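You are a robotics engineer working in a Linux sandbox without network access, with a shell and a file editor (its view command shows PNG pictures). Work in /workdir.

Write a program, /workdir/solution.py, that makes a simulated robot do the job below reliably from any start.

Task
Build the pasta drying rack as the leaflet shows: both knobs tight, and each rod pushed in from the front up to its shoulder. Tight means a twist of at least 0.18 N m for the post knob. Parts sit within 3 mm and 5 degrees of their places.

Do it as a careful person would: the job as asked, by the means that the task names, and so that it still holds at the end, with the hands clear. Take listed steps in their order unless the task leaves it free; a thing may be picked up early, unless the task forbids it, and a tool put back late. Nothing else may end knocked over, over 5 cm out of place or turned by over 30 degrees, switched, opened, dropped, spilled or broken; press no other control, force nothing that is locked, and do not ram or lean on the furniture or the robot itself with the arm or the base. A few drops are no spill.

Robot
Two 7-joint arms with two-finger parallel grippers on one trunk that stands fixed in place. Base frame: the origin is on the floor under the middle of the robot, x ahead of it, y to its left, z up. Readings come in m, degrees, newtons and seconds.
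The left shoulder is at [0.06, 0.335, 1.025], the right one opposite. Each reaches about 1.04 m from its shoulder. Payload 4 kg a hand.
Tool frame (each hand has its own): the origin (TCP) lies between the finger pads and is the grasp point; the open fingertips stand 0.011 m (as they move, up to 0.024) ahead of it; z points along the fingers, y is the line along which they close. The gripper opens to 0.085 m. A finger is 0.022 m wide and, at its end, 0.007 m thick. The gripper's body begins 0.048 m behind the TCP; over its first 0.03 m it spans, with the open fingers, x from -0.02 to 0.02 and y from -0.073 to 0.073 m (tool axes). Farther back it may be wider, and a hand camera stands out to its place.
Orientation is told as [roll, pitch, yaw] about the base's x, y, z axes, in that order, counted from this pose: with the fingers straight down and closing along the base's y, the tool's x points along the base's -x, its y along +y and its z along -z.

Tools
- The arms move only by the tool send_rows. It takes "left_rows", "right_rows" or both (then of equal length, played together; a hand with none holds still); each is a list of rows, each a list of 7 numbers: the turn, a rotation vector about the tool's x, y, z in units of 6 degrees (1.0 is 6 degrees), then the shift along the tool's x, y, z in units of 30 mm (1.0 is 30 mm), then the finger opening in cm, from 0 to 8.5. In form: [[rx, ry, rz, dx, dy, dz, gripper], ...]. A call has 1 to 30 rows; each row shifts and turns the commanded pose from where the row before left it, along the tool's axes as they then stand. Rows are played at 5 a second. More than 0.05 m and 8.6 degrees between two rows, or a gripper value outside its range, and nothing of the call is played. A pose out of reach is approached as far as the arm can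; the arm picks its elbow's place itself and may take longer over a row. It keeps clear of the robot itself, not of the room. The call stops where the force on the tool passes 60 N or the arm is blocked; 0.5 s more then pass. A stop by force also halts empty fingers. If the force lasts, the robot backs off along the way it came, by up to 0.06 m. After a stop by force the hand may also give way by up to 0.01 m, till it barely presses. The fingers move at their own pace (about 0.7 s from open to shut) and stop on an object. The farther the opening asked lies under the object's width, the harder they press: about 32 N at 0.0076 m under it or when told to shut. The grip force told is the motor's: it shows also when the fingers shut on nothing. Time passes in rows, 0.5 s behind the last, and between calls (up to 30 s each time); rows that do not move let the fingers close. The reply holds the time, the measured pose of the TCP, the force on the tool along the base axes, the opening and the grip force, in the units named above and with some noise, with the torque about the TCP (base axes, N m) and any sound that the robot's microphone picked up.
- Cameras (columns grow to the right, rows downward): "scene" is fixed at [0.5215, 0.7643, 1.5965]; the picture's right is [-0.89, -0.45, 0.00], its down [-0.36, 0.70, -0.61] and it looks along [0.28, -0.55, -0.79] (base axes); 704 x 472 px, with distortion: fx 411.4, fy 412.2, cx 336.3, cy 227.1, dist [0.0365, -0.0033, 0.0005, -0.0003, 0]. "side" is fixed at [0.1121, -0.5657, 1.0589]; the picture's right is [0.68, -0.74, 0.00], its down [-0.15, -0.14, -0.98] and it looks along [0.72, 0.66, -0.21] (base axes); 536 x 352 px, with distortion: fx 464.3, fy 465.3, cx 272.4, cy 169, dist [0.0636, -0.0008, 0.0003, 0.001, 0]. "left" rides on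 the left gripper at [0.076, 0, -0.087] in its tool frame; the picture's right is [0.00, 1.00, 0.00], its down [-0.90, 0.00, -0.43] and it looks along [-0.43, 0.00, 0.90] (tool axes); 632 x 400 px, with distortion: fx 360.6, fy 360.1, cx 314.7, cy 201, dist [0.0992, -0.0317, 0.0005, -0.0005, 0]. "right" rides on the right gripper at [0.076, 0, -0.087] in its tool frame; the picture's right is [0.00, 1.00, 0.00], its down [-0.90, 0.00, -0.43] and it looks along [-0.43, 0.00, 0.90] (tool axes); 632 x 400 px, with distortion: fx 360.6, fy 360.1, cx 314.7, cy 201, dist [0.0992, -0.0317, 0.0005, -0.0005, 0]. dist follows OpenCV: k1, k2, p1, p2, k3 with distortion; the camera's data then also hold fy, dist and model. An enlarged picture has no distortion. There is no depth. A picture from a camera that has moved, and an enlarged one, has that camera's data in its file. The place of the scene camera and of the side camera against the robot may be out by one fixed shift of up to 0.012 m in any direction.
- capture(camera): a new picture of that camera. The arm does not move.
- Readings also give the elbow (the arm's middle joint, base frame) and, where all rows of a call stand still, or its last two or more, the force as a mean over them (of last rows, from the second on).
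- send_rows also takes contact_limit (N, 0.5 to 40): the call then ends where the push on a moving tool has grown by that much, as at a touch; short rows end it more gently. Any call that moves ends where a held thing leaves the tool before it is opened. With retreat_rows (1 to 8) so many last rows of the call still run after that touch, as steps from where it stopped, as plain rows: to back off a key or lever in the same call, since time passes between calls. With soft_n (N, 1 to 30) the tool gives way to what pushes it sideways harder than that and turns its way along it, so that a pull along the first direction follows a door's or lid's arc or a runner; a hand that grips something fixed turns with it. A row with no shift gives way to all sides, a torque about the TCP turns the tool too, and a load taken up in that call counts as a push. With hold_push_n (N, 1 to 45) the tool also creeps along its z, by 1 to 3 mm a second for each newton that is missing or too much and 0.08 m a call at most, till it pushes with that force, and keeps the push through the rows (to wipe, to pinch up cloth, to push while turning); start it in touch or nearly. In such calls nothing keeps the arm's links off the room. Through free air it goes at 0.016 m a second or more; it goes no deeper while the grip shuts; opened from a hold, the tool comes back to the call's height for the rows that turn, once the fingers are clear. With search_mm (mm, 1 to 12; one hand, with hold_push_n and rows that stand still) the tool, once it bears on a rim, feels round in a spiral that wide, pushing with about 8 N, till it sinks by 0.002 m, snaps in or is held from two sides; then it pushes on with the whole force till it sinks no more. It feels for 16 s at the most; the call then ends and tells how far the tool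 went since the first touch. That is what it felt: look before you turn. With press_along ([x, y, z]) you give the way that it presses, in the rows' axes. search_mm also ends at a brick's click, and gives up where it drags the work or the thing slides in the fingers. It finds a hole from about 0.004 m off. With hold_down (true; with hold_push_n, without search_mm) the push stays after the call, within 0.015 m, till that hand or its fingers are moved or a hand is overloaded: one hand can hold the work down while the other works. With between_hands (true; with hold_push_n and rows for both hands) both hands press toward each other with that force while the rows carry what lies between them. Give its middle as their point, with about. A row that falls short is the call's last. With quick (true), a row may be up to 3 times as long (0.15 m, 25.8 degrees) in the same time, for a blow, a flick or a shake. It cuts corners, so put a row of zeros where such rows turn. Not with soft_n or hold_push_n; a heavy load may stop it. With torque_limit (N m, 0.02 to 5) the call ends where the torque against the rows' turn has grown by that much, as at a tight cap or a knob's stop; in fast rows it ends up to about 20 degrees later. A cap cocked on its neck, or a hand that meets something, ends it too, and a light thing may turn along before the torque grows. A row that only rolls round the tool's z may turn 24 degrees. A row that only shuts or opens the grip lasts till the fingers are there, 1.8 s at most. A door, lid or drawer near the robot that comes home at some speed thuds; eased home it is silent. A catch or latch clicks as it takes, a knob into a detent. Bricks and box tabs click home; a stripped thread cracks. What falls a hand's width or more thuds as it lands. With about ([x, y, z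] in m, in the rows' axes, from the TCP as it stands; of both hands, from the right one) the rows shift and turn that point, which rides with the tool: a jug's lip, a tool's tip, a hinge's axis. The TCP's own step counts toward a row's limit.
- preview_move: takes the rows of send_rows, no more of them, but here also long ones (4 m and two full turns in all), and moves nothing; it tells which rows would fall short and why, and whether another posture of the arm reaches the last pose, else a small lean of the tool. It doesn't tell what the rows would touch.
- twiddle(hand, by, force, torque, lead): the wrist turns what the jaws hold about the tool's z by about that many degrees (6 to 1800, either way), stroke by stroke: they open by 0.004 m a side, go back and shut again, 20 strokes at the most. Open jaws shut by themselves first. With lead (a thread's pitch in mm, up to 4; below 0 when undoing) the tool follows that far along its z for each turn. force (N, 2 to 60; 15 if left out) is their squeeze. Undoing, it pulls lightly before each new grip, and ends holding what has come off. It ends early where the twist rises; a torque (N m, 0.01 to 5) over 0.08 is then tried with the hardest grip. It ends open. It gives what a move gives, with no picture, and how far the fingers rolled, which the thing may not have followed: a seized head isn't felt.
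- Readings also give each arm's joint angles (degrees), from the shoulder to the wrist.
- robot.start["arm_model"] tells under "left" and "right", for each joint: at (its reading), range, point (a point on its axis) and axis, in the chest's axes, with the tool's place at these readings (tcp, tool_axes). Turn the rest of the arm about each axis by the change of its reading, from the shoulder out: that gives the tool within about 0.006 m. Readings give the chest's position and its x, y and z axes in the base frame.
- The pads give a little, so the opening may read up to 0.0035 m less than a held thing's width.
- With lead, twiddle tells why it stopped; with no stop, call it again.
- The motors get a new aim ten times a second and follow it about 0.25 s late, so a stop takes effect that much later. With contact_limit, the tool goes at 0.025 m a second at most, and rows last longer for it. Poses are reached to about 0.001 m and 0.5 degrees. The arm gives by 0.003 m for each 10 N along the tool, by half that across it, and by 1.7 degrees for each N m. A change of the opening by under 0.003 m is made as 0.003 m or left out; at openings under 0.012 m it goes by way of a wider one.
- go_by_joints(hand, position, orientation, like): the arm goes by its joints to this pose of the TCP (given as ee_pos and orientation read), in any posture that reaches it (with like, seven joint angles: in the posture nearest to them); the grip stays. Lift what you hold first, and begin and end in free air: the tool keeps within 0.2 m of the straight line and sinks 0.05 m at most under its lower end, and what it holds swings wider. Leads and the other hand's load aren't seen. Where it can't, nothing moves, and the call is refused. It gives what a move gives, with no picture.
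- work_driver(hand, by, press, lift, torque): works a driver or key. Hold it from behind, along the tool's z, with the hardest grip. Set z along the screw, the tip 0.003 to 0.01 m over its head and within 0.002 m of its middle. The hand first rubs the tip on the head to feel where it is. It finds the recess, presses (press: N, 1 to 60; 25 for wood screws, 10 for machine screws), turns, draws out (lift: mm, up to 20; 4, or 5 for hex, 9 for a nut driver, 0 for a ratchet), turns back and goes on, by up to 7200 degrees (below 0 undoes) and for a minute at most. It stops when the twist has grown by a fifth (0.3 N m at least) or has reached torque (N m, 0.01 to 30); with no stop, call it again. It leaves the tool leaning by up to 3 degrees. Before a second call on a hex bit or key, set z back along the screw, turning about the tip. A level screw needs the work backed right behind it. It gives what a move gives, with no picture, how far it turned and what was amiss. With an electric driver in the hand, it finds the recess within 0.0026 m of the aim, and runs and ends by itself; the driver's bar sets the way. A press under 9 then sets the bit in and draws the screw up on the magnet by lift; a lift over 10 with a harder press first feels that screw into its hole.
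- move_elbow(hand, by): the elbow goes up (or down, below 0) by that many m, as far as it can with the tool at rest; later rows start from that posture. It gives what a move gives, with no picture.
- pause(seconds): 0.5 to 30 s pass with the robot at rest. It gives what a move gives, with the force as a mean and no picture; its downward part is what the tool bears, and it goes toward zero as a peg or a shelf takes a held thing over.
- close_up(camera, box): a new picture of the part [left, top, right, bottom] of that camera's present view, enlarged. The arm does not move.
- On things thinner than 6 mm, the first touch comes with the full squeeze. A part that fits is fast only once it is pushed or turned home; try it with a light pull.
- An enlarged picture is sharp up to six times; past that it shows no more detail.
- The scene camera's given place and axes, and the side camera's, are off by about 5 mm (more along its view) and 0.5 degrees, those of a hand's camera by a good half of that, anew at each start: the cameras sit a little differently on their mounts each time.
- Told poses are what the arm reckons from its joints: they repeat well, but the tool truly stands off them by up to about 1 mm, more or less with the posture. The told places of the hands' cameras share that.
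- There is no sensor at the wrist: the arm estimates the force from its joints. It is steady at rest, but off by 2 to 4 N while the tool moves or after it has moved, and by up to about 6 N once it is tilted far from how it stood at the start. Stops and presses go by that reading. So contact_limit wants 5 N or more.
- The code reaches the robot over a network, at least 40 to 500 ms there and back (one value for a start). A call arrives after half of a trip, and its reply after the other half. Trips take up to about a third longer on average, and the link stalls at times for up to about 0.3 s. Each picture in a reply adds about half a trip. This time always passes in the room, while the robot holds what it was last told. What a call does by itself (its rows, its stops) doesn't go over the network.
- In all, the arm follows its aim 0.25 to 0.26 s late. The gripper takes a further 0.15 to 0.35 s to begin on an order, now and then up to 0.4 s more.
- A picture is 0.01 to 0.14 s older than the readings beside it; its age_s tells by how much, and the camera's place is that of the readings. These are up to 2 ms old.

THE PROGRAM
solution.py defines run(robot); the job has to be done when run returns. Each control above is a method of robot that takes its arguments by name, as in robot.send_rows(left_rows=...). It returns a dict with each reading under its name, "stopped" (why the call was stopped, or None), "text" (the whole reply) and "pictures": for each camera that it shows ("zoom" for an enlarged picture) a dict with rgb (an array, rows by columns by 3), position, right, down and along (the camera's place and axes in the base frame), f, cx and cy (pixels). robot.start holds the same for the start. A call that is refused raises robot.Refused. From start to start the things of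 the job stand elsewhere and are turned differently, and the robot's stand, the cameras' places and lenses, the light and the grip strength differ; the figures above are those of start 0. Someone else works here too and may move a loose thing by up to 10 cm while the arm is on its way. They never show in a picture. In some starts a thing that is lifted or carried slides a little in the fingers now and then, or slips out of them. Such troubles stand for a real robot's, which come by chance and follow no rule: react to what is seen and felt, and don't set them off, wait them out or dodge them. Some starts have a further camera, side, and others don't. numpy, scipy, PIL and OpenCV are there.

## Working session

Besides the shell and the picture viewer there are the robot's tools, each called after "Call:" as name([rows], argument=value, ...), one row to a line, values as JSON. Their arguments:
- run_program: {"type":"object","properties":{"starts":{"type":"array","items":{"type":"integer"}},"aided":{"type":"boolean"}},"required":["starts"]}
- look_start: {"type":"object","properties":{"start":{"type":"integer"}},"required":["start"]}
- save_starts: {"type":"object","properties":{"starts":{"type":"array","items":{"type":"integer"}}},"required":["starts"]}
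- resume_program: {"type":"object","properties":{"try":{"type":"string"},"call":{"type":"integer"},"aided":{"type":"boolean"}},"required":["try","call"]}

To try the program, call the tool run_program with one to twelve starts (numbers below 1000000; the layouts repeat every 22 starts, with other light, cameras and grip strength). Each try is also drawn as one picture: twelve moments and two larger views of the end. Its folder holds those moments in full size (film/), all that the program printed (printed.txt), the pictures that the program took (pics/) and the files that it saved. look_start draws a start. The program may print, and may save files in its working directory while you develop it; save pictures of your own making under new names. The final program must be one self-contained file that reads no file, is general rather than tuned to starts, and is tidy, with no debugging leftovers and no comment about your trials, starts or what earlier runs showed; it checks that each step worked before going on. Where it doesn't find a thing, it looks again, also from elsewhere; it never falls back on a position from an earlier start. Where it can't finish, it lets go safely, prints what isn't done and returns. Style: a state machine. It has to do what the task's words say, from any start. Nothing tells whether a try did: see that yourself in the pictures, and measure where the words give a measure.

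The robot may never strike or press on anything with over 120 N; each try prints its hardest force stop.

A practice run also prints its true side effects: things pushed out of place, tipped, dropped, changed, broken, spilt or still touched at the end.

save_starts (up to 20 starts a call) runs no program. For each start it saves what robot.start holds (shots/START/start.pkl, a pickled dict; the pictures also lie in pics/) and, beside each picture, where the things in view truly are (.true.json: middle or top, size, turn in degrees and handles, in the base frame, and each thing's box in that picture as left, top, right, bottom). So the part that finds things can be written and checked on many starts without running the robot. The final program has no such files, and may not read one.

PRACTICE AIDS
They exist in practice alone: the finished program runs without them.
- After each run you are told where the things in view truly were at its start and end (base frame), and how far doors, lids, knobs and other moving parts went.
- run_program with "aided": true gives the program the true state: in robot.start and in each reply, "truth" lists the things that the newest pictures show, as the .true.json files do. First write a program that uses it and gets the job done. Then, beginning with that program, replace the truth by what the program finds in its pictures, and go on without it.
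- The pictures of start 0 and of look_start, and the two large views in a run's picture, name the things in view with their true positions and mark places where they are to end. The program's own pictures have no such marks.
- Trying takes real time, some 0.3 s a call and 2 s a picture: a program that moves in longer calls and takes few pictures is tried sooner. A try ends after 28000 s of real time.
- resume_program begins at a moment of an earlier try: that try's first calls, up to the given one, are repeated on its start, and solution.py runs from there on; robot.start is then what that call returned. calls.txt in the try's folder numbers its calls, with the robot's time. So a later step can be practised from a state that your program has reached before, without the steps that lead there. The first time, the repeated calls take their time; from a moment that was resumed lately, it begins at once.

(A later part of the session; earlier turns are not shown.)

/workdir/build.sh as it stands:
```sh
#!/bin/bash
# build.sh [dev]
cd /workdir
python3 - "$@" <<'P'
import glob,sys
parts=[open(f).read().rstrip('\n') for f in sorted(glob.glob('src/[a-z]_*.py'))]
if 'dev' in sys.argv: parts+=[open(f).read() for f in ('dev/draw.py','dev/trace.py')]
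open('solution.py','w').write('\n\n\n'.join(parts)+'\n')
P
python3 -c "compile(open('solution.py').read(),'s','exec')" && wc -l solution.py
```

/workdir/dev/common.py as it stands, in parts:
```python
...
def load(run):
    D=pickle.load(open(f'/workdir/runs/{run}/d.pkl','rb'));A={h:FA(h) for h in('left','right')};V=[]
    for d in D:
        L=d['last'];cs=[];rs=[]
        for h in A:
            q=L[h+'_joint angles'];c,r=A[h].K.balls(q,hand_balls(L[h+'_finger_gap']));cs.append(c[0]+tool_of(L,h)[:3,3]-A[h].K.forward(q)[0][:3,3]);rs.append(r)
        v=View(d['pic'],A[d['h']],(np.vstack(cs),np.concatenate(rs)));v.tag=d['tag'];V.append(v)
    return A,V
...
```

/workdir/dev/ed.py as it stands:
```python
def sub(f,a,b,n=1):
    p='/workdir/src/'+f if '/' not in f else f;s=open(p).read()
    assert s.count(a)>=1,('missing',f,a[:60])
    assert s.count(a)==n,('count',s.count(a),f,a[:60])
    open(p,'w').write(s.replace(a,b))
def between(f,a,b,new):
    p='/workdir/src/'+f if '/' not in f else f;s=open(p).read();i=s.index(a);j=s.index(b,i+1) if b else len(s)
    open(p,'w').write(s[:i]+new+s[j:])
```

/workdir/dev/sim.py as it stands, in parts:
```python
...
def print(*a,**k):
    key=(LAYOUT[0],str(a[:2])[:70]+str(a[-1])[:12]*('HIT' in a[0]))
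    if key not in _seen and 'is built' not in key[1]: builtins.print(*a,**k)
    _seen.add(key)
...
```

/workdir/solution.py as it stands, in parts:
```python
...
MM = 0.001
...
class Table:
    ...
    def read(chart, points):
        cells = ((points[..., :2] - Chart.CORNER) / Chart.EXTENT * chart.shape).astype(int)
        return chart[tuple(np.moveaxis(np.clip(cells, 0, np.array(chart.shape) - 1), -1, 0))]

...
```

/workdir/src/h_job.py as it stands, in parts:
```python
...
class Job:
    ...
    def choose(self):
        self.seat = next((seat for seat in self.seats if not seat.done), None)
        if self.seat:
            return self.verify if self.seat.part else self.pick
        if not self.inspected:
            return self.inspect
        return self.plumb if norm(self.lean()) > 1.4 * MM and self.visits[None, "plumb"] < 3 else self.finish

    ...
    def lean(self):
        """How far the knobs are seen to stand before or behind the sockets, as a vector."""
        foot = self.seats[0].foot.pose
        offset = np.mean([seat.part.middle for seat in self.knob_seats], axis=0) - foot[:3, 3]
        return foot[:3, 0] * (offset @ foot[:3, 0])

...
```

```bash
cd /workdir && ls runs/042_start86/film; sed -n '/#84 /,/#97 /p' runs/042_start110/log.txt | cut -c1-170; python3 - <<'P'
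import pickle
T=pickle.load(open('/workdir/truth_all.pkl','rb'))
print(type(T), list(T)[:30] if isinstance(T,dict) else len(T))
for k in range(22):
    t=T[k]
    f=[x for x in (t.values() if isinstance(t,dict) else t) if 'foot' in str(x)[:200]]
    print(k,str(f)[:150])
P
```

```text
00_0s.png
01_75s.png
02_127s.png
03_206s.png
04_287s.png
05_441s.png
06_606s.png
07_881s.png
08_1034s.png
09_1276s.png
10_1492s.png
11_1824s.png
[1817s cpu 73] #84 call 966 == verify rod 5
    fit91 rod 0.76 [-0.6  0.5  0.1] [ 0.4 -2.3  0.1] | beam 0.77 [ 0.4  0.1 -0. ] [-0.   0.  -0.1]
    home rod 5 True [-0.1  1.1  2. ]
[1817s cpu 74] #85 call 968 == pick rod 6
    begin right cost 0.33 idx 0 [ 17.  57. -24.  59.  33.  51. 143.] [720.8 -29.7 842.9]
    fit92 rod rest 0.73 [-0.2 -1.8 -0.1] [-0.  0.  0.] | rod 0.83 [ 0.3 -0.5  0.9] [ 0.  -0.2 -0.7]
    home rod 6 False [204.5 231.2 114.6]
    take right cost 1.95 at [ 21.1   0.  -14.3] z [-9.4  0.  -3.4] open 27
    gap 0.0141 31.7
rod 6: the rod has slipped out of the right hand
[1843s cpu 74] #86 call 980 == recover rod 6
    fit93 rod rest 0.78 [ 0.3  0.5 -2.5] [-0.2 -0.1 -0.1]
    adopted []
    adopted [('rod', array([691.7, -33.7, 747.7]))]
    fit94 rod rest 0.78 [ 0.  -0.1 -2.7] [0.2 0.  0. ] | rod 0.95 [ 0.6 -0.3 -1.5] [-0.   0.1  0.1]
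[1897s cpu 83] #87 call 1007 == pick rod 6
    begin right cost 0.45 idx 0 [ 22.  56. -12.  58.  22.  49. 148.] [726.4 -29.6 843.2]
    fit95 rod rest 0.71 [ 0.3 -0.4 -0.2] [-0.   0.1 -0. ] | rod 0.85 [0.3 0.  0.4] [ 0. -0. -0.]
    home rod 6 False [198.7 231.2 114.6]
    take right cost 2.06 at [ 21.1   0.  -14.3] z [-9.4  0.  -3.4] open 27
    gap 0.0141 30.4
    load96 0.87 [0.  0.2 2.5] [ 0.1 -0.9  0.2]
[1920s cpu 84] #88 call 1016 == bring rod 6
[1920s cpu 84] #89 call 1016 == regrasp rod 6
    begin right cost 0.45 idx 0 [  24.   47.    0.   78.  -17.   41. -132.] [626.9 -20.7 840.2]
    REFUSED gaps [408.6 411.3] 369 [ 22.  57. -12.  60.  24.  48. 147.] [23. 20. -6. 69.  3. 44.  8.]
rod 6: go_by_joints was refused: it found no way there; nothing moved
[1920s cpu 85] #90 call 1016 == recover rod 6
[1920s cpu 85] #91 call 1016 == bring rod 6
[1920s cpu 85] #92 call 1016 == regrasp rod 6
    begin right cost 0.76 idx 0 [  24.   47.    0.   78.  -17.   41. -132.] [626.9 -20.7 840.2]
rod 6: the rod has slipped out of the right hand
[1933s cpu 85] #93 call 1018 == recover rod 6
    fit97 rod rest 0.77 [-0.3  0.4 -2.4] [-0.1  0.  -0.1]
    adopted []
    adopted [('rod', array([728.8, -10.2, 748.1]))]
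    fit98 rod rest 0.77 [ 0.   0.  -2.5] [0.1 0.1 0. ] | rod 0.93 [ 0.9 -0.2 -1.8] [-0.  -0.   0.2]
[1990s cpu 95] #94 call 1048 == pick rod 6
    begin left cost 0.59 idx 0 [ 42.  51.   0.  82.  60.  34. -96.] [671.  -16.9 842.4]
    fit99 rod rest 0.63 [-0.6 -0.4 -0. ] [ 0.1 -0.3  0.6] | rod 0.93 [-1.  -0.2 -0.1] [-0.   0.1 -0.3]
    home rod 6 False [199.6 228.4   2.2]
    take left cost 2.45 at [ 20.3   0.  -39. ] z [-7.7  0.   6.4] open 27
    gap 0.0141 30.9
    load100 0.90 [-2.1  0.5  4.3] [-0.1 -1.4  0. ]
[2015s cpu 95] #95 call 1058 == bring rod 6
    begin left cost 0.73 idx 22 [   7.   35.  -34.   95.   87.   23. -122.] [686.3  19.  994.6]
[2027s cpu 95] #96 call 1061 == line_up rod 6
    load101 0.85 [ 0.7 -0.4 -2.3] [ 0.1  1.4 -0.1]
    fit102 rod 0.80 [-0.1  0.5  0.6] [ 0.1 -0.   0. ] | beam 0.72 [-0.5 -0.6 -0.2] [ 0.   0.  -0.1]
[2046s cpu 97] #97 call 1072 == insert rod 6
<class 'dict'> [0, 1, 2, 3, 4, 5, 6, 7, 8, 9, 10, 11, 12, 13, 14, 15, 16, 17, 18, 19, 20, 21]
0 [{'name': 'pasta rack foot', 'centre': [0.902, 0.139, 0.755], 'size': [0.34, 0.12, 0.03], 'yaw': -82.0, 'tilt': 0, 'foot_top_z': [0.74, 0.77], 'box': 
1 [{'name': 'pasta rack foot', 'centre': [0.815, 0.137, 0.755], 'size': [0.34, 0.12, 0.03], 'yaw': -122.0, 'tilt': 0, 'foot_top_z': [0.74, 0.77], 'box':
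2 [{'name': 'pasta rack foot', 'centre': [0.745, 0.185, 0.755], 'size': [0.34, 0.12, 0.03], 'yaw': -99.0, 'tilt': 0, 'foot_top_z': [0.74, 0.77], 'box': 
3 [{'name': 'pasta rack foot', 'centre': [0.761, 0.127, 0.755], 'size': [0.34, 0.12, 0.03], 'yaw': 96.0, 'tilt': 0, 'foot_top_z': [0.74, 0.77], 'box': [
4 [{'name': 'pasta rack foot', 'centre': [0.662, 0.013, 0.755], 'size': [0.34, 0.12, 0.03], 'yaw': 17.0, 'tilt': 0, 'foot_top_z': [0.74, 0.77], 'box': [
5 [{'name': 'pasta rack foot', 'centre': [0.704, 0.107, 0.755], 'size': [0.34, 0.12, 0.03], 'yaw': 0.0, 'tilt': 0, 'foot_top_z': [0.74, 0.77], 'box': [1
6 [{'name': 'pasta rack foot', 'centre': [0.714, 0.091, 0.755], 'size': [0.34, 0.12, 0.03], 'yaw': -96.0, 'tilt': 0, 'foot_top_z': [0.74, 0.77], 'box': 
7 [{'name': 'pasta rack foot', 'centre': [0.7, 0.067, 0.755], 'size': [0.34, 0.12, 0.03], 'yaw': -72.0, 'tilt': 0, 'foot_top_z': [0.74, 0.77], 'box': [1
8 [{'name': 'pasta rack foot', 'centre': [0.67, -0.011, 0.755], 'size': [0.34, 0.12, 0.03], 'yaw': -95.0, 'tilt': 0, 'foot_top_z': [0.74, 0.77], 'box': 
9 [{'name': 'pasta rack foot', 'centre': [0.755, 0.113, 0.755], 'size': [0.34, 0.12, 0.03], 'yaw': -96.0, 'tilt': 0, 'foot_top_z': [0.74, 0.77], 'box': 
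10 [{'name': 'pasta rack foot', 'centre': [0.722, 0.124, 0.755], 'size': [0.34, 0.12, 0.03], 'yaw': -95.0, 'tilt': 0, 'foot_top_z': [0.74, 0.77], 'box': 
11 [{'name': 'pasta rack foot', 'centre': [0.676, 0.033, 0.755], 'size': [0.34, 0.12, 0.03], 'yaw': 99.0, 'tilt': 0, 'foot_top_z': [0.74, 0.77], 'box': [
12 [{'name': 'pasta rack foot', 'centre': [0.722, 0.073, 0.755], 'size': [0.34, 0.12, 0.03], 'yaw': 96.0, 'tilt': 0, 'foot_top_z': [0.74, 0.77], 'box': [
13 [{'name': 'pasta rack foot', 'centre': [0.82, 0.041, 0.755], 'size': [0.34, 0.12, 0.03], 'yaw': -102.0, 'tilt': 0, 'foot_top_z': [0.74, 0.77], 'box': 
14 [{'name': 'pasta rack foot', 'centre': [0.848, 0.056, 0.755], 'size': [0.34, 0.12, 0.03], 'yaw': -82.0, 'tilt': 0, 'foot_top_z': [0.74, 0.77], 'box': 
15 [{'name': 'pasta rack foot', 'centre': [0.753, 0.115, 0.755], 'size': [0.34, 0.12, 0.03], 'yaw': 72.0, 'tilt': 0, 'foot_top_z': [0.74, 0.77], 'box': [
16 [{'name': 'pasta rack foot', 'centre': [0.773, 0.189, 0.755], 'size': [0.34, 0.12, 0.03], 'yaw': -99.0, 'tilt': 0, 'foot_top_z': [0.74, 0.77], 'box': 
17 [{'name': 'pasta rack foot', 'centre': [0.759, 0.072, 0.755], 'size': [0.34, 0.12, 0.03], 'yaw': 68.0, 'tilt': 0, 'foot_top_z': [0.74, 0.77], 'box': [
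18 [{'name': 'pasta rack foot', 'centre': [0.846, 0.18, 0.755], 'size': [0.34, 0.12, 0.03], 'yaw': -92.0, 'tilt': 0, 'foot_top_z': [0.74, 0.77], 'box': [
19 [{'name': 'pasta rack foot', 'centre': [0.682, 0.154, 0.755], 'size': [0.34, 0.12, 0.03], 'yaw': -102.0, 'tilt': 0, 'foot_top_z': [0.74, 0.77], 'box':
20 [{'name': 'pasta rack foot', 'centre': [0.72, 0.004, 0.755], 'size': [0.34, 0.12, 0.03], 'yaw': 179.0, 'tilt': 0, 'foot_top_z': [0.74, 0.77], 'box': [
21 [{'name': 'pasta rack foot', 'centre': [0.812, 0.137, 0.755], 'size': [0.34, 0.12, 0.03], 'yaw': 90.0, 'tilt': 0, 'foot_top_z': [0.74, 0.77], 'box': [
```

View /workdir/runs/042_start86/film.png

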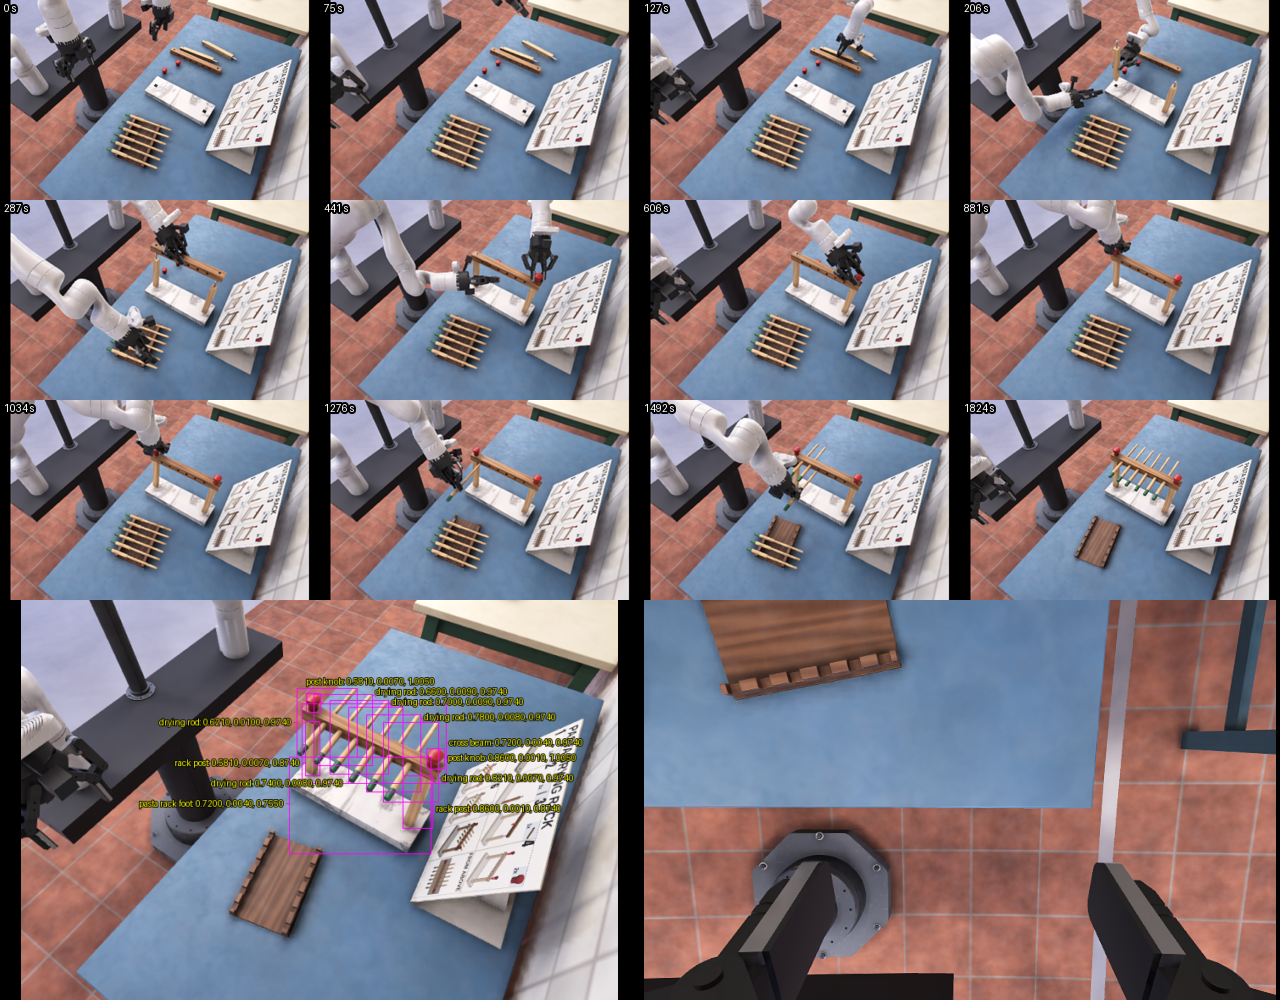

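```bash
cd /workdir && python3 - <<'P'
exec(open('/workdir/dev/ed.py').read())
sub('h_job.py','norm(self.lean()) > 1.4 * MM','norm(self.lean()) > 1.2 * MM')
import random
random.seed(5)
L=list(range(22));random.shuffle(L)
print([22*random.randrange(500,45000)+k for k in L],L)
P
./build.sh && awk 'length>120' solution.py; python3 -m pyflakes solution.py 2>&1 | head; grep -nE "open\(|pickle|truth|imwrite|print\(" solution.py; cp -r src /tmp/src_043; cp solution.py /tmp/solution_043.py; df -h /workdir | tail -1
```

```text
[599476, 413964, 273522, 572505, 241107, 114721, 211072, 901918, 901233, 652359, 193671, 201653, 13554, 18673, 312982, 321669, 250132, 251020, 428114, 463221, 297756, 788455] [20, 12, 18, 21, 9, 13, 4, 6, 3, 15, 5, 1, 2, 17, 10, 7, 14, 0, 16, 11, 8, 19]
1932 solution.py
python3.13: No module named pyflakes
1488:                print(f"{self.seat.name if self.seat else 'rack'}: {trouble}")
1674:                print(f"end: {trouble}")
1676:        print(f"Not done: {', '.join(undone)}." if undone else "The rack is built.")
/dev/vda        252G   11G   71G  13% /
```

Call:
run_program(starts=[599476,413964,273522,572505,241107,114721,211072,901918,901233,652359,193671])

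```text
start 599476: the program ran to its end; ended at 1583 s after 882 calls; force stops 0; side effects: none; picture: runs/043_start599476/film.png
truly, at the start (base frame, m): pasta rack foot middle [0.72, 0.004, 0.755], turned 179.0 degrees; rack post middle [0.665, 0.357, 0.752], turned -87.0 degrees; rack post middle [0.753, 0.46, 0.752], turned -99.0 degrees; cross beam middle [0.663, 0.302, 0.754], turned 0.0 degrees; drying rod middle [0.664, -0.193, 0.764], turned -78.0 degrees; drying rod middle [0.671, -0.228, 0.764], turned -78.0 degrees; drying rod middle [0.678, -0.263, 0.764], turned -78.0 degrees; drying rod middle [0.685, -0.298, 0.764], turned -78.0 degrees; drying rod middle [0.692, -0.334, 0.764], turned -78.0 degrees; drying rod middle [0.7, -0.369, 0.764], turned -78.0 degrees; post knob middle [0.594, 0.225, 0.757], turned 38.0 degrees; post knob middle [0.559, 0.131, 0.757], turned -109.0 degrees; rod rest middle [0.677, -0.281, 0.752], turned -79.0 degrees
truly, at the end (base frame, m): pasta rack foot middle [0.72, 0.004, 0.755], turned 179.0 degrees; rack post middle [0.86, 0.001, 0.874], turned -94.0 degrees; rack post middle [0.581, 0.007, 0.874], turned 176.0 degrees; cross beam middle [0.72, 0.004, 0.974], turned -1.0 degrees; drying rod middle [0.62, 0.01, 0.974], turned -2.0 degrees; drying rod middle [0.66, 0.009, 0.974], turned -2.0 degrees; drying rod middle [0.7, 0.009, 0.974], turned -2.0 degrees; drying rod middle [0.74, 0.008, 0.974], turned -1.0 degrees; drying rod middle [0.78, 0.007, 0.974], turned -2.0 degrees; drying rod middle [0.82, 0.007, 0.974], turned -3.0 degrees; post knob middle [0.581, 0.007, 1.006], turned 37.0 degrees; post knob middle [0.86, 0.001, 1.005], turned -73.0 degrees
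left post: go_by_joints was refused: it found no way there; nothing moved
rod 1: the rod does not sit in its place
The rack is built.

start 413964: the program ran to its end; ended at 1772 s after 825 calls; force stops 0; side effects: none; picture: runs/043_start413964/film.png
truly, at the start (base frame, m): pasta rack foot middle [0.722, 0.073, 0.755], turned 96.0 degrees; rack post middle [0.66, 0.361, 0.752], turned -98.0 degrees; rack post middle [0.664, 0.434, 0.752], turned -95.0 degrees; cross beam middle [0.682, 0.286, 0.754], turned 0.0 degrees; drying rod middle [0.695, -0.165, 0.764], turned -102.0 degrees; drying rod middle [0.688, -0.2, 0.764], turned -102.0 degrees; drying rod middle [0.681, -0.235, 0.764], turned -102.0 degrees; drying rod middle [0.673, -0.271, 0.764], turned -102.0 degrees; drying rod middle [0.666, -0.306, 0.764], turned -102.0 degrees; drying rod middle [0.669, -0.413, 0.747], turned -97.0 degrees; post knob middle [0.608, 0.209, 0.757], turned -65.0 degrees; post knob middle [0.548, 0.044, 0.757], turned 139.0 degrees; rod rest middle [0.672, -0.251, 0.752], turned -102.0 degrees
truly, at the end (base frame, m): pasta rack foot middle [0.722, 0.073, 0.755], turned 96.0 degrees; rack post middle [0.736, -0.066, 0.873], turned -177.0 degrees; rack post middle [0.708, 0.212, 0.873], turned -177.0 degrees; cross beam middle [0.722, 0.074, 0.974], turned -84.0 degrees; drying rod middle [0.714, 0.173, 0.974], turned -83.0 degrees; drying rod middle [0.72, 0.134, 0.974], turned -82.0 degrees; drying rod middle [0.724, 0.094, 0.974], turned -84.0 degrees; drying rod middle [0.728, 0.054, 0.974], turned -83.0 degrees; drying rod middle [0.732, 0.014, 0.974], turned -84.0 degrees; drying rod middle [0.737, -0.025, 0.974], turned -84.0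 degrees; post knob middle [0.708, 0.212, 1.005], turned -108.0 degrees; post knob middle [0.736, -0.066, 1.005], turned 69.0 degrees
rod 6: the rod is not seen going in
rod 6: the left arm finds no free way
rod 6: the left arm finds no free way
The rack is built.

start 273522: the program ran to its end; ended at 1883 s after 1017 calls; force stops 0; side effects: none; picture: runs/043_start273522/film.png
truly, at the start (base frame, m): pasta rack foot middle [0.846, 0.18, 0.755], turned -92.0 degrees; rack post middle [0.758, 0.47, 0.752], turned -89.0 degrees; rack post middle [0.751, 0.568, 0.752], turned -70.0 degrees; cross beam middle [0.772, 0.401, 0.754], turned 3.0 degrees; drying rod middle [0.727, -0.095, 0.764], turned -112.0 degrees; drying rod middle [0.714, -0.128, 0.764], turned -112.0 degrees; drying rod middle [0.7, -0.161, 0.764], turned -112.0 degrees; drying rod middle [0.686, -0.194, 0.764], turned -112.0 degrees; drying rod middle [0.673, -0.228, 0.764], turned -112.0 degrees; drying rod middle [0.659, -0.261, 0.764], turned -112.0 degrees; post knob middle [0.66, 0.28, 0.757], turned 63.0 degrees; post knob middle [0.696, 0.142, 0.757], turned -141.0 degrees; rod rest middle [0.689, -0.175, 0.752], turned -112.0 degrees
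truly, at the end (base frame, m): pasta rack foot middle [0.846, 0.18, 0.755], turned -92.0 degrees; rack post middle [0.842, 0.041, 0.874], turned -95.0 degrees; rack post middle [0.851, 0.32, 0.874], turned -95.0 degrees; cross beam middle [0.846, 0.181, 0.974], turned -91.0 degrees; drying rod middle [0.853, 0.281, 0.974], turned -90.0 degrees; drying rod middle [0.852, 0.241, 0.974], turned -90.0 degrees; drying rod middle [0.851, 0.201, 0.974], turned -90.0 degrees; drying rod middle [0.85, 0.161, 0.974], turned -91.0 degrees; drying rod middle [0.849, 0.121, 0.974], turned -92.0 degrees; drying rod middle [0.848, 0.081, 0.974], turned -89.0 degrees; post knob middle [0.851, 0.32, 1.005], turned 88.0 degrees; post knob middle [0.842, 0.041, 1.006], turned -138.0 degrees
beam: the beam is not seen going in
right knob: go_by_joints was refused: it found no way there; nothing moved
left knob: go_by_joints was refused: it found no way there; nothing moved
The rack is built.

start 572505: the program ran to its end; ended at 1889 s after 1086 calls; force stops 0; side effects: none; picture: runs/043_start572505/film.png
truly, at the start (base frame, m): pasta rack foot middle [0.812, 0.137, 0.755], turned 90.0 degrees; rack post middle [0.703, 0.459, 0.752], turned -80.0 degrees; rack post middle [0.66, 0.551, 0.752], turned -93.0 degrees; cross beam middle [0.676, 0.388, 0.754], turned 180.0 degrees; drying rod middle [0.614, -0.083, 0.764], turned -72.0 degrees; drying rod middle [0.624, -0.118, 0.764], turned -72.0 degrees; drying rod middle [0.635, -0.152, 0.764], turned -72.0 degrees; drying rod middle [0.646, -0.186, 0.764], turned -72.0 degrees; drying rod middle [0.657, -0.221, 0.764], turned -72.0 degrees; drying rod middle [0.668, -0.255, 0.764], turned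 -72.0 degrees; post knob middle [0.701, 0.204, 0.757], turned -81.0 degrees; post knob middle [0.628, 0.106, 0.757], turned 129.0 degrees; rod rest middle [0.636, -0.17, 0.752], turned -72.0 degrees
truly, at the end (base frame, m): pasta rack foot middle [0.812, 0.137, 0.755], turned 90.0 degrees; rack post middle [0.811, -0.002, 0.873], turned -93.0 degrees; rack post middle [0.813, 0.277, 0.873], turned -94.0 degrees; cross beam middle [0.811, 0.138, 0.974], turned 90.0 degrees; drying rod middle [0.816, 0.238, 0.974], turned -87.0 degrees; drying rod middle [0.816, 0.197, 0.974], turned -90.0 degrees; drying rod middle [0.815, 0.158, 0.974], turned -90.0 degrees; drying rod middle [0.816, 0.118, 0.974], turned -88.0 degrees; drying rod middle [0.815, 0.078, 0.974], turned -91.0 degrees; drying rod middle [0.815, 0.038, 0.974], turned -89.0 degrees; post knob middle [0.813, 0.277, 1.005], turned -132.0 degrees; post knob middle [0.811, -0.002, 1.005], turned 134.0 degrees
The rack is built.

start 241107: the program ran to its end; ended at 2129 s after 1046 calls; force stops 0; side effects: none; picture: runs/043_start241107/film.png
truly, at the start (base frame, m): pasta rack foot middle [0.755, 0.113, 0.755], turned -96.0 degrees; rack post middle [0.779, 0.406, 0.752], turned -87.0 degrees; rack post middle [0.809, 0.478, 0.752], turned -93.0 degrees; cross beam middle [0.703, 0.331, 0.754], turned -3.0 degrees; drying rod middle [0.615, -0.121, 0.764], turned -79.0 degrees; drying rod middle [0.622, -0.156, 0.764], turned -79.0 degrees; drying rod middle [0.629, -0.192, 0.764], turned -79.0 degrees; drying rod middle [0.636, -0.227, 0.764], turned -79.0 degrees; drying rod middle [0.644, -0.262, 0.764], turned -79.0 degrees; drying rod middle [0.616, -0.347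, 0.747], turned 111.0 degrees; post knob middle [0.6, 0.193, 0.757], turned -91.0 degrees; post knob middle [0.589, 0.111, 0.757], turned 33.0 degrees; rod rest middle [0.628, -0.209, 0.752], turned -79.0 degrees
truly, at the end (base frame, m): pasta rack foot middle [0.755, 0.113, 0.755], turned -96.0 degrees; rack post middle [0.741, -0.027, 0.873], turned -99.0 degrees; rack post middle [0.77, 0.252, 0.873], turned -99.0 degrees; cross beam middle [0.755, 0.113, 0.974], turned -96.0 degrees; drying rod middle [0.769, 0.212, 0.974], turned -93.0 degrees; drying rod middle [0.766, 0.172, 0.974], turned -94.0 degrees; drying rod middle [0.762, 0.132, 0.974], turned -93.0 degrees; drying rod middle [0.757, 0.093, 0.974], turned -94.0 degrees; drying rod middle [0.753, 0.053, 0.974], turned -95.0 degrees; drying rod middle [0.75, 0.014, 0.974], turned -96.0 degrees; post knob middle [0.77, 0.252, 1.005], turned -139.0 degrees; post knob middle [0.741, -0.027, 1.005], turned -68.0 degrees
left post: the post has slipped out of the left hand
beam: the beam has slipped out of the left hand
The rack is built.

start 114721: the program ran to its end; ended at 1689 s after 889 calls; force stops 0; side effects: none; picture: runs/043_start114721/film.png
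truly, at the start (base frame, m): pasta rack foot middle [0.82, 0.041, 0.755], turned -102.0 degrees; rack post middle [0.679, 0.33, 0.752], turned -89.0 degrees; rack post middle [0.773, 0.466, 0.752], turned -103.0 degrees; cross beam middle [0.686, 0.277, 0.754], turned 2.0 degrees; drying rod middle [0.666, -0.202, 0.764], turned -88.0 degrees; drying rod middle [0.667, -0.238, 0.764], turned -88.0 degrees; drying rod middle [0.669, -0.274, 0.764], turned -88.0 degrees; drying rod middle [0.67, -0.31, 0.764], turned -88.0 degrees; drying rod middle [0.671, -0.346, 0.764], turned -88.0 degrees; drying rod middle [0.672, -0.382, 0.764], turned -88.0 degrees; post knob middle [0.654, 0.213, 0.757], turned -32.0 degrees; post knob middle [0.682, 0.035, 0.757], turned -70.0 degrees; rod rest middle [0.664, -0.291, 0.752], turned -88.0 degrees
truly, at the end (base frame, m): pasta rack foot middle [0.82, 0.041, 0.755], turned -102.0 degrees; rack post middle [0.79, -0.096, 0.873], turned -105.0 degrees; rack post middle [0.85, 0.178, 0.873], turned -106.0 degrees; cross beam middle [0.82, 0.042, 0.974], turned -102.0 degrees; drying rod middle [0.846, 0.139, 0.974], turned -101.0 degrees; drying rod middle [0.837, 0.1, 0.974], turned -99.0 degrees; drying rod middle [0.828, 0.06, 0.974], turned -100.0 degrees; drying rod middle [0.82, 0.021, 0.974], turned -101.0 degrees; drying rod middle [0.812, -0.018, 0.974], turned -100.0 degrees; drying rod middle [0.804, -0.057, 0.974], turned -101.0 degrees; post knob middle [0.85, 0.178, 1.005], turned -25.0 degrees; post knob middle [0.79, -0.095, 1.005], turned -135.0 degrees; rod rest middle [0.664, -0.293, 0.752], turned -88.0 degrees
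rod 1: the rod does not sit in its place
The rack is built.

start 211072: the program ran to its end; ended at 2162 s after 1059 calls; force stops 0; side effects: none; picture: runs/043_start211072/film.png
truly, at the start (base frame, m): pasta rack foot middle [0.662, 0.013, 0.755], turned 17.0 degrees; rack post middle [0.606, 0.414, 0.752], turned -90.0 degrees; rack post middle [0.621, 0.499, 0.752], turned -91.0 degrees; cross beam middle [0.626, 0.339, 0.754], turned 6.0 degrees; drying rod middle [0.629, -0.129, 0.764], turned -91.0 degrees; drying rod middle [0.628, -0.165, 0.764], turned -91.0 degrees; drying rod middle [0.627, -0.201, 0.764], turned -91.0 degrees; drying rod middle [0.627, -0.237, 0.764], turned -91.0 degrees; drying rod middle [0.626, -0.273, 0.764], turned -91.0 degrees; drying rod middle [0.621, -0.377, 0.747], turned 74.0 degrees; post knob middle [0.492, 0.206, 0.757], turned -167.0 degrees; post knob middle [0.713, 0.27, 0.757], turned -147.0 degrees; rod rest middle [0.622, -0.218, 0.752], turned -91.0 degrees
truly, at the end (base frame, m): pasta rack foot middle [0.662, 0.013, 0.755], turned 17.0 degrees; rack post middle [0.796, 0.054, 0.873], turned -165.0 degrees; rack post middle [0.529, -0.029, 0.873], turned -76.0 degrees; cross beam middle [0.663, 0.013, 0.974], turned 18.0 degrees; drying rod middle [0.76, 0.038, 0.974], turned -160.0 degrees; drying rod middle [0.721, 0.026, 0.974], turned -161.0 degrees; drying rod middle [0.684, 0.015, 0.974], turned -162.0 degrees; drying rod middle [0.645, 0.002, 0.974], turned -160.0 degrees; drying rod middle [0.607, -0.01, 0.974], turned -159.0 degrees; drying rod middle [0.57, -0.022, 0.974], turned -162.0 degrees; post knob middle [0.529, -0.029, 1.005], turned 148.0 degrees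; post knob middle [0.796, 0.054, 1.005], turned 155.0 degrees
right post: the post has slipped out of the left hand
rod 5: go_by_joints was refused: it found no way there; nothing moved
rod 5: go_by_joints was refused: it found no way there; nothing moved
The rack is built.

start 901918: the program ran to its end; ended at 1774 s after 857 calls; force stops 0; side effects: none; picture: runs/043_start901918/film.png
truly, at the start (base frame, m): pasta rack foot middle [0.714, 0.091, 0.755], turned -96.0 degrees; rack post middle [0.698, 0.403, 0.752], turned -102.0 degrees; rack post middle [0.736, 0.485, 0.752], turned -89.0 degrees; cross beam middle [0.663, 0.326, 0.754], turned 4.0 degrees; drying rod middle [0.689, -0.192, 0.764], turned -126.0 degrees; drying rod middle [0.668, -0.222, 0.764], turned -126.0 degrees; drying rod middle [0.647, -0.251, 0.764], turned -126.0 degrees; drying rod middle [0.626, -0.28, 0.764], turned -126.0 degrees; drying rod middle [0.605, -0.309, 0.764], turned -126.0 degrees; drying rod middle [0.584, -0.339, 0.764], turned -126.0 degrees; post knob middle [0.567, 0.183, 0.757], turned -68.0 degrees; post knob middle [0.593, 0.043, 0.757], turned 131.0 degrees; rod rest middle [0.633, -0.262, 0.752], turned -126.0 degrees
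truly, at the end (base frame, m): pasta rack foot middle [0.714, 0.091, 0.755], turned -96.0 degrees; rack post middle [0.699, -0.048, 0.873], turned -9.0 degrees; rack post middle [0.729, 0.23, 0.874], turned -100.0 degrees; cross beam middle [0.714, 0.092, 0.974], turned 84.0 degrees; drying rod middle [0.728, 0.191, 0.974], turned -94.0 degrees; drying rod middle [0.724, 0.151, 0.974], turned -94.0 degrees; drying rod middle [0.72, 0.111, 0.974], turned -95.0 degrees; drying rod middle [0.716, 0.071, 0.974], turned -95.0 degrees; drying rod middle [0.711, 0.031, 0.974], turned -97.0 degrees; drying rod middle [0.707, -0.008, 0.974], turned -94.0 degrees; post knob middle [0.729, 0.23, 1.005], turned -125.0 degrees; post knob middle [0.699, -0.048, 1.005], turned 77.0 degrees; rod rest middle [0.632, -0.263, 0.752], turned -125.0 degrees
right post: the post is not seen before its place
The rack is built.

start 901233: the program ran to its end; ended at 1807 s after 886 calls; force stops 0; side effects: none; picture: runs/043_start901233/film.png
truly, at the start (base frame, m): pasta rack foot middle [0.761, 0.127, 0.755], turned 96.0 degrees; rack post middle [0.65, 0.389, 0.752], turned -90.0 degrees; rack post middle [0.726, 0.505, 0.752], turned -119.0 degrees; cross beam middle [0.665, 0.335, 0.754], turned 0.0 degrees; drying rod middle [0.512, -0.085, 0.748], turned 56.0 degrees; drying rod middle [0.624, -0.187, 0.764], turned -71.0 degrees; drying rod middle [0.636, -0.221, 0.764], turned -71.0 degrees; drying rod middle [0.647, -0.255, 0.764], turned -71.0 degrees; drying rod middle [0.659, -0.289, 0.764], turned -71.0 degrees; drying rod middle [0.671, -0.323, 0.764], turned -71.0 degrees; post knob middle [0.583, 0.194, 0.757], turned -147.0 degrees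; post knob middle [0.605, 0.071, 0.757], turned -163.0 degrees; rod rest middle [0.636, -0.239, 0.752], turned -71.0 degrees
truly, at the end (base frame, m): pasta rack foot middle [0.761, 0.127, 0.755], turned 96.0 degrees; rack post middle [0.777, -0.013, 0.873], turned -87.0 degrees; rack post middle [0.746, 0.266, 0.873], turned -87.0 degrees; cross beam middle [0.761, 0.127, 0.974], turned -83.0 degrees; drying rod middle [0.754, 0.226, 0.974], turned -79.0 degrees; drying rod middle [0.759, 0.187, 0.974], turned -83.0 degrees; drying rod middle [0.763, 0.147, 0.974], turned -82.0 degrees; drying rod middle [0.768, 0.108, 0.974], turned -82.0 degrees; drying rod middle [0.773, 0.068, 0.974], turned -81.0 degrees; drying rod middle [0.777, 0.029, 0.974], turned -82.0 degrees; post knob middle [0.746, 0.266, 1.005], turned 151.0 degrees; post knob middle [0.777, -0.013, 1.005], turned 137.0 degrees
The rack is built.

start 652359: the program ran to its end; ended at 2072 s after 1060 calls; force stops 0; side effects: none; picture: runs/043_start652359/film.png
truly, at the start (base frame, m): pasta rack foot middle [0.753, 0.115, 0.755], turned 72.0 degrees; rack post middle [0.694, 0.414, 0.752], turned -87.0 degrees; rack post middle [0.69, 0.481, 0.752], turned -90.0 degrees; cross beam middle [0.498, 0.149, 0.754], turned 90.0 degrees; drying rod middle [0.619, -0.103, 0.747], turned 85.0 degrees; drying rod middle [0.641, -0.171, 0.764], turned -90.0 degrees; drying rod middle [0.665, -0.208, 0.764], turned -90.0 degrees; drying rod middle [0.665, -0.244, 0.764], turned -90.0 degrees; drying rod middle [0.665, -0.28, 0.764], turned -90.0 degrees; drying rod middle [0.674, -0.367, 0.747], turned -81.0 degrees; post knob middle [0.603, 0.253, 0.757], turned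 100.0 degrees; post knob middle [0.562, 0.128, 0.757], turned -42.0 degrees; rod rest middle [0.66, -0.225, 0.752], turned -90.0 degrees
truly, at the end (base frame, m): pasta rack foot middle [0.753, 0.115, 0.755], turned 72.0 degrees; rack post middle [0.71, -0.018, 0.873], turned -110.0 degrees; rack post middle [0.796, 0.249, 0.873], turned -110.0 degrees; cross beam middle [0.752, 0.115, 0.974], turned 72.0 degrees; drying rod middle [0.726, 0.018, 0.974], turned -105.0 degrees; drying rod middle [0.787, 0.209, 0.974], turned -106.0 degrees; drying rod middle [0.775, 0.171, 0.974], turned -106.0 degrees; drying rod middle [0.763, 0.133, 0.974], turned -103.0 degrees; drying rod middle [0.751, 0.095, 0.974], turned -103.0 degrees; drying rod middle [0.738, 0.057, 0.974], turned -109.0 degrees; post knob middle [0.796, 0.249, 1.005], turned 22.0 degrees; post knob middle [0.71, -0.018, 1.005], turned -103.0 degrees
beam: the beam has slipped out of the right hand
rod 1: the rod does not sit in its place
rod 1: the rod does not sit in its place
rod 2: the rod is not seen going in
rod 4: the rod has slipped out of the right hand
The rack is built.

start 193671: the program ran to its end; ended at 1550 s after 886 calls; force stops 0; side effects: none; picture: runs/043_start193671/film.png
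truly, at the start (base frame, m): pasta rack foot middle [0.704, 0.107, 0.755], turned 0.0 degrees; rack post middle [0.761, 0.45, 0.752], turned -81.0 degrees; rack post middle [0.651, 0.555, 0.752], turned -83.0 degrees; cross beam middle [0.642, 0.381, 0.754], turned -180.0 degrees; drying rod middle [0.665, -0.051, 0.747], turned -91.0 degrees; drying rod middle [0.741, -0.171, 0.764], turned -110.0 degrees; drying rod middle [0.729, -0.205, 0.764], turned -110.0 degrees; drying rod middle [0.717, -0.238, 0.764], turned -110.0 degrees; drying rod middle [0.705, -0.272, 0.764], turned -110.0 degrees; drying rod middle [0.692, -0.306, 0.764], turned -110.0 degrees; post knob middle [0.609, 0.311, 0.757], turned -35.0 degrees; post knob middle [0.589, 0.201, 0.757], turned -87.0 degrees; rod rest middle [0.719, -0.219, 0.752], turned -110.0 degrees
truly, at the end (base frame, m): pasta rack foot middle [0.704, 0.107, 0.755], turned 0.0 degrees; rack post middle [0.844, 0.107, 0.873], turned -93.0 degrees; rack post middle [0.564, 0.108, 0.873], turned 176.0 degrees; cross beam middle [0.704, 0.108, 0.974], turned 180.0 degrees; drying rod middle [0.604, 0.112, 0.974], turned -1.0 degrees; drying rod middle [0.644, 0.112, 0.974], turned -1.0 degrees; drying rod middle [0.684, 0.112, 0.974], turned -1.0 degrees; drying rod middle [0.724, 0.112, 0.974], turned -1.0 degrees; drying rod middle [0.764, 0.112, 0.974], turned 1.0 degrees; drying rod middle [0.804, 0.112, 0.974], turned -2.0 degrees; post knob middle [0.564, 0.108, 1.005], turned -113.0 degrees; post knob middle [0.844, 0.107, 1.005], turned -95.0 degrees
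right knob: the knob is no longer where it was
The rack is built.
```

```bash
cd /workdir && ls runs/043_start652359; ls runs/043_start652359/pics | tail -4; cat dev/turned.py
```

```text
calls.txt
film
film.png
pics
printed.txt
solution.py
995_left.json
995_left.png
996_right.json
996_right.png
exec(open('dev/common.py').read())
import re
END=eval(open('/tmp/end.txt').read())
for run,ends in END.items():
    s=open(f'runs/{run}/log.txt').read();L=int(run.split('start')[1])%22
    for side in('left','right'):
        b=re.search(rf'#(\d+) call \d+ == bring {side} knob',s);r=re.search(rf'#(\d+) call (\d+) == release {side} knob',s)
        if not r: continue
        i=re.search(rf'#{int(r.group(1))-1} call (\d+)',s)
        A=loadjob(run,int(b.group(1))).arm.load.pose;J=loadjob(run,int(r.group(1)));B=J.arm.load.pose
        e=[e for e in ends if norm(B[:2,3]-e[:2])<.02]
        if not e: continue
        o=min((o for o in TRUTH[L] if o['name']=='post knob'),key=lambda o:norm(o['centre'][:2]-A[:2,3]))
        d=np.degrees(difference(B,A)[5])
        print(run[9:],side[0],round((o['yaw']+d-e[0][2]+180)%360-180),f'({J.arm.strength:.0f}N)',end='; ')
```

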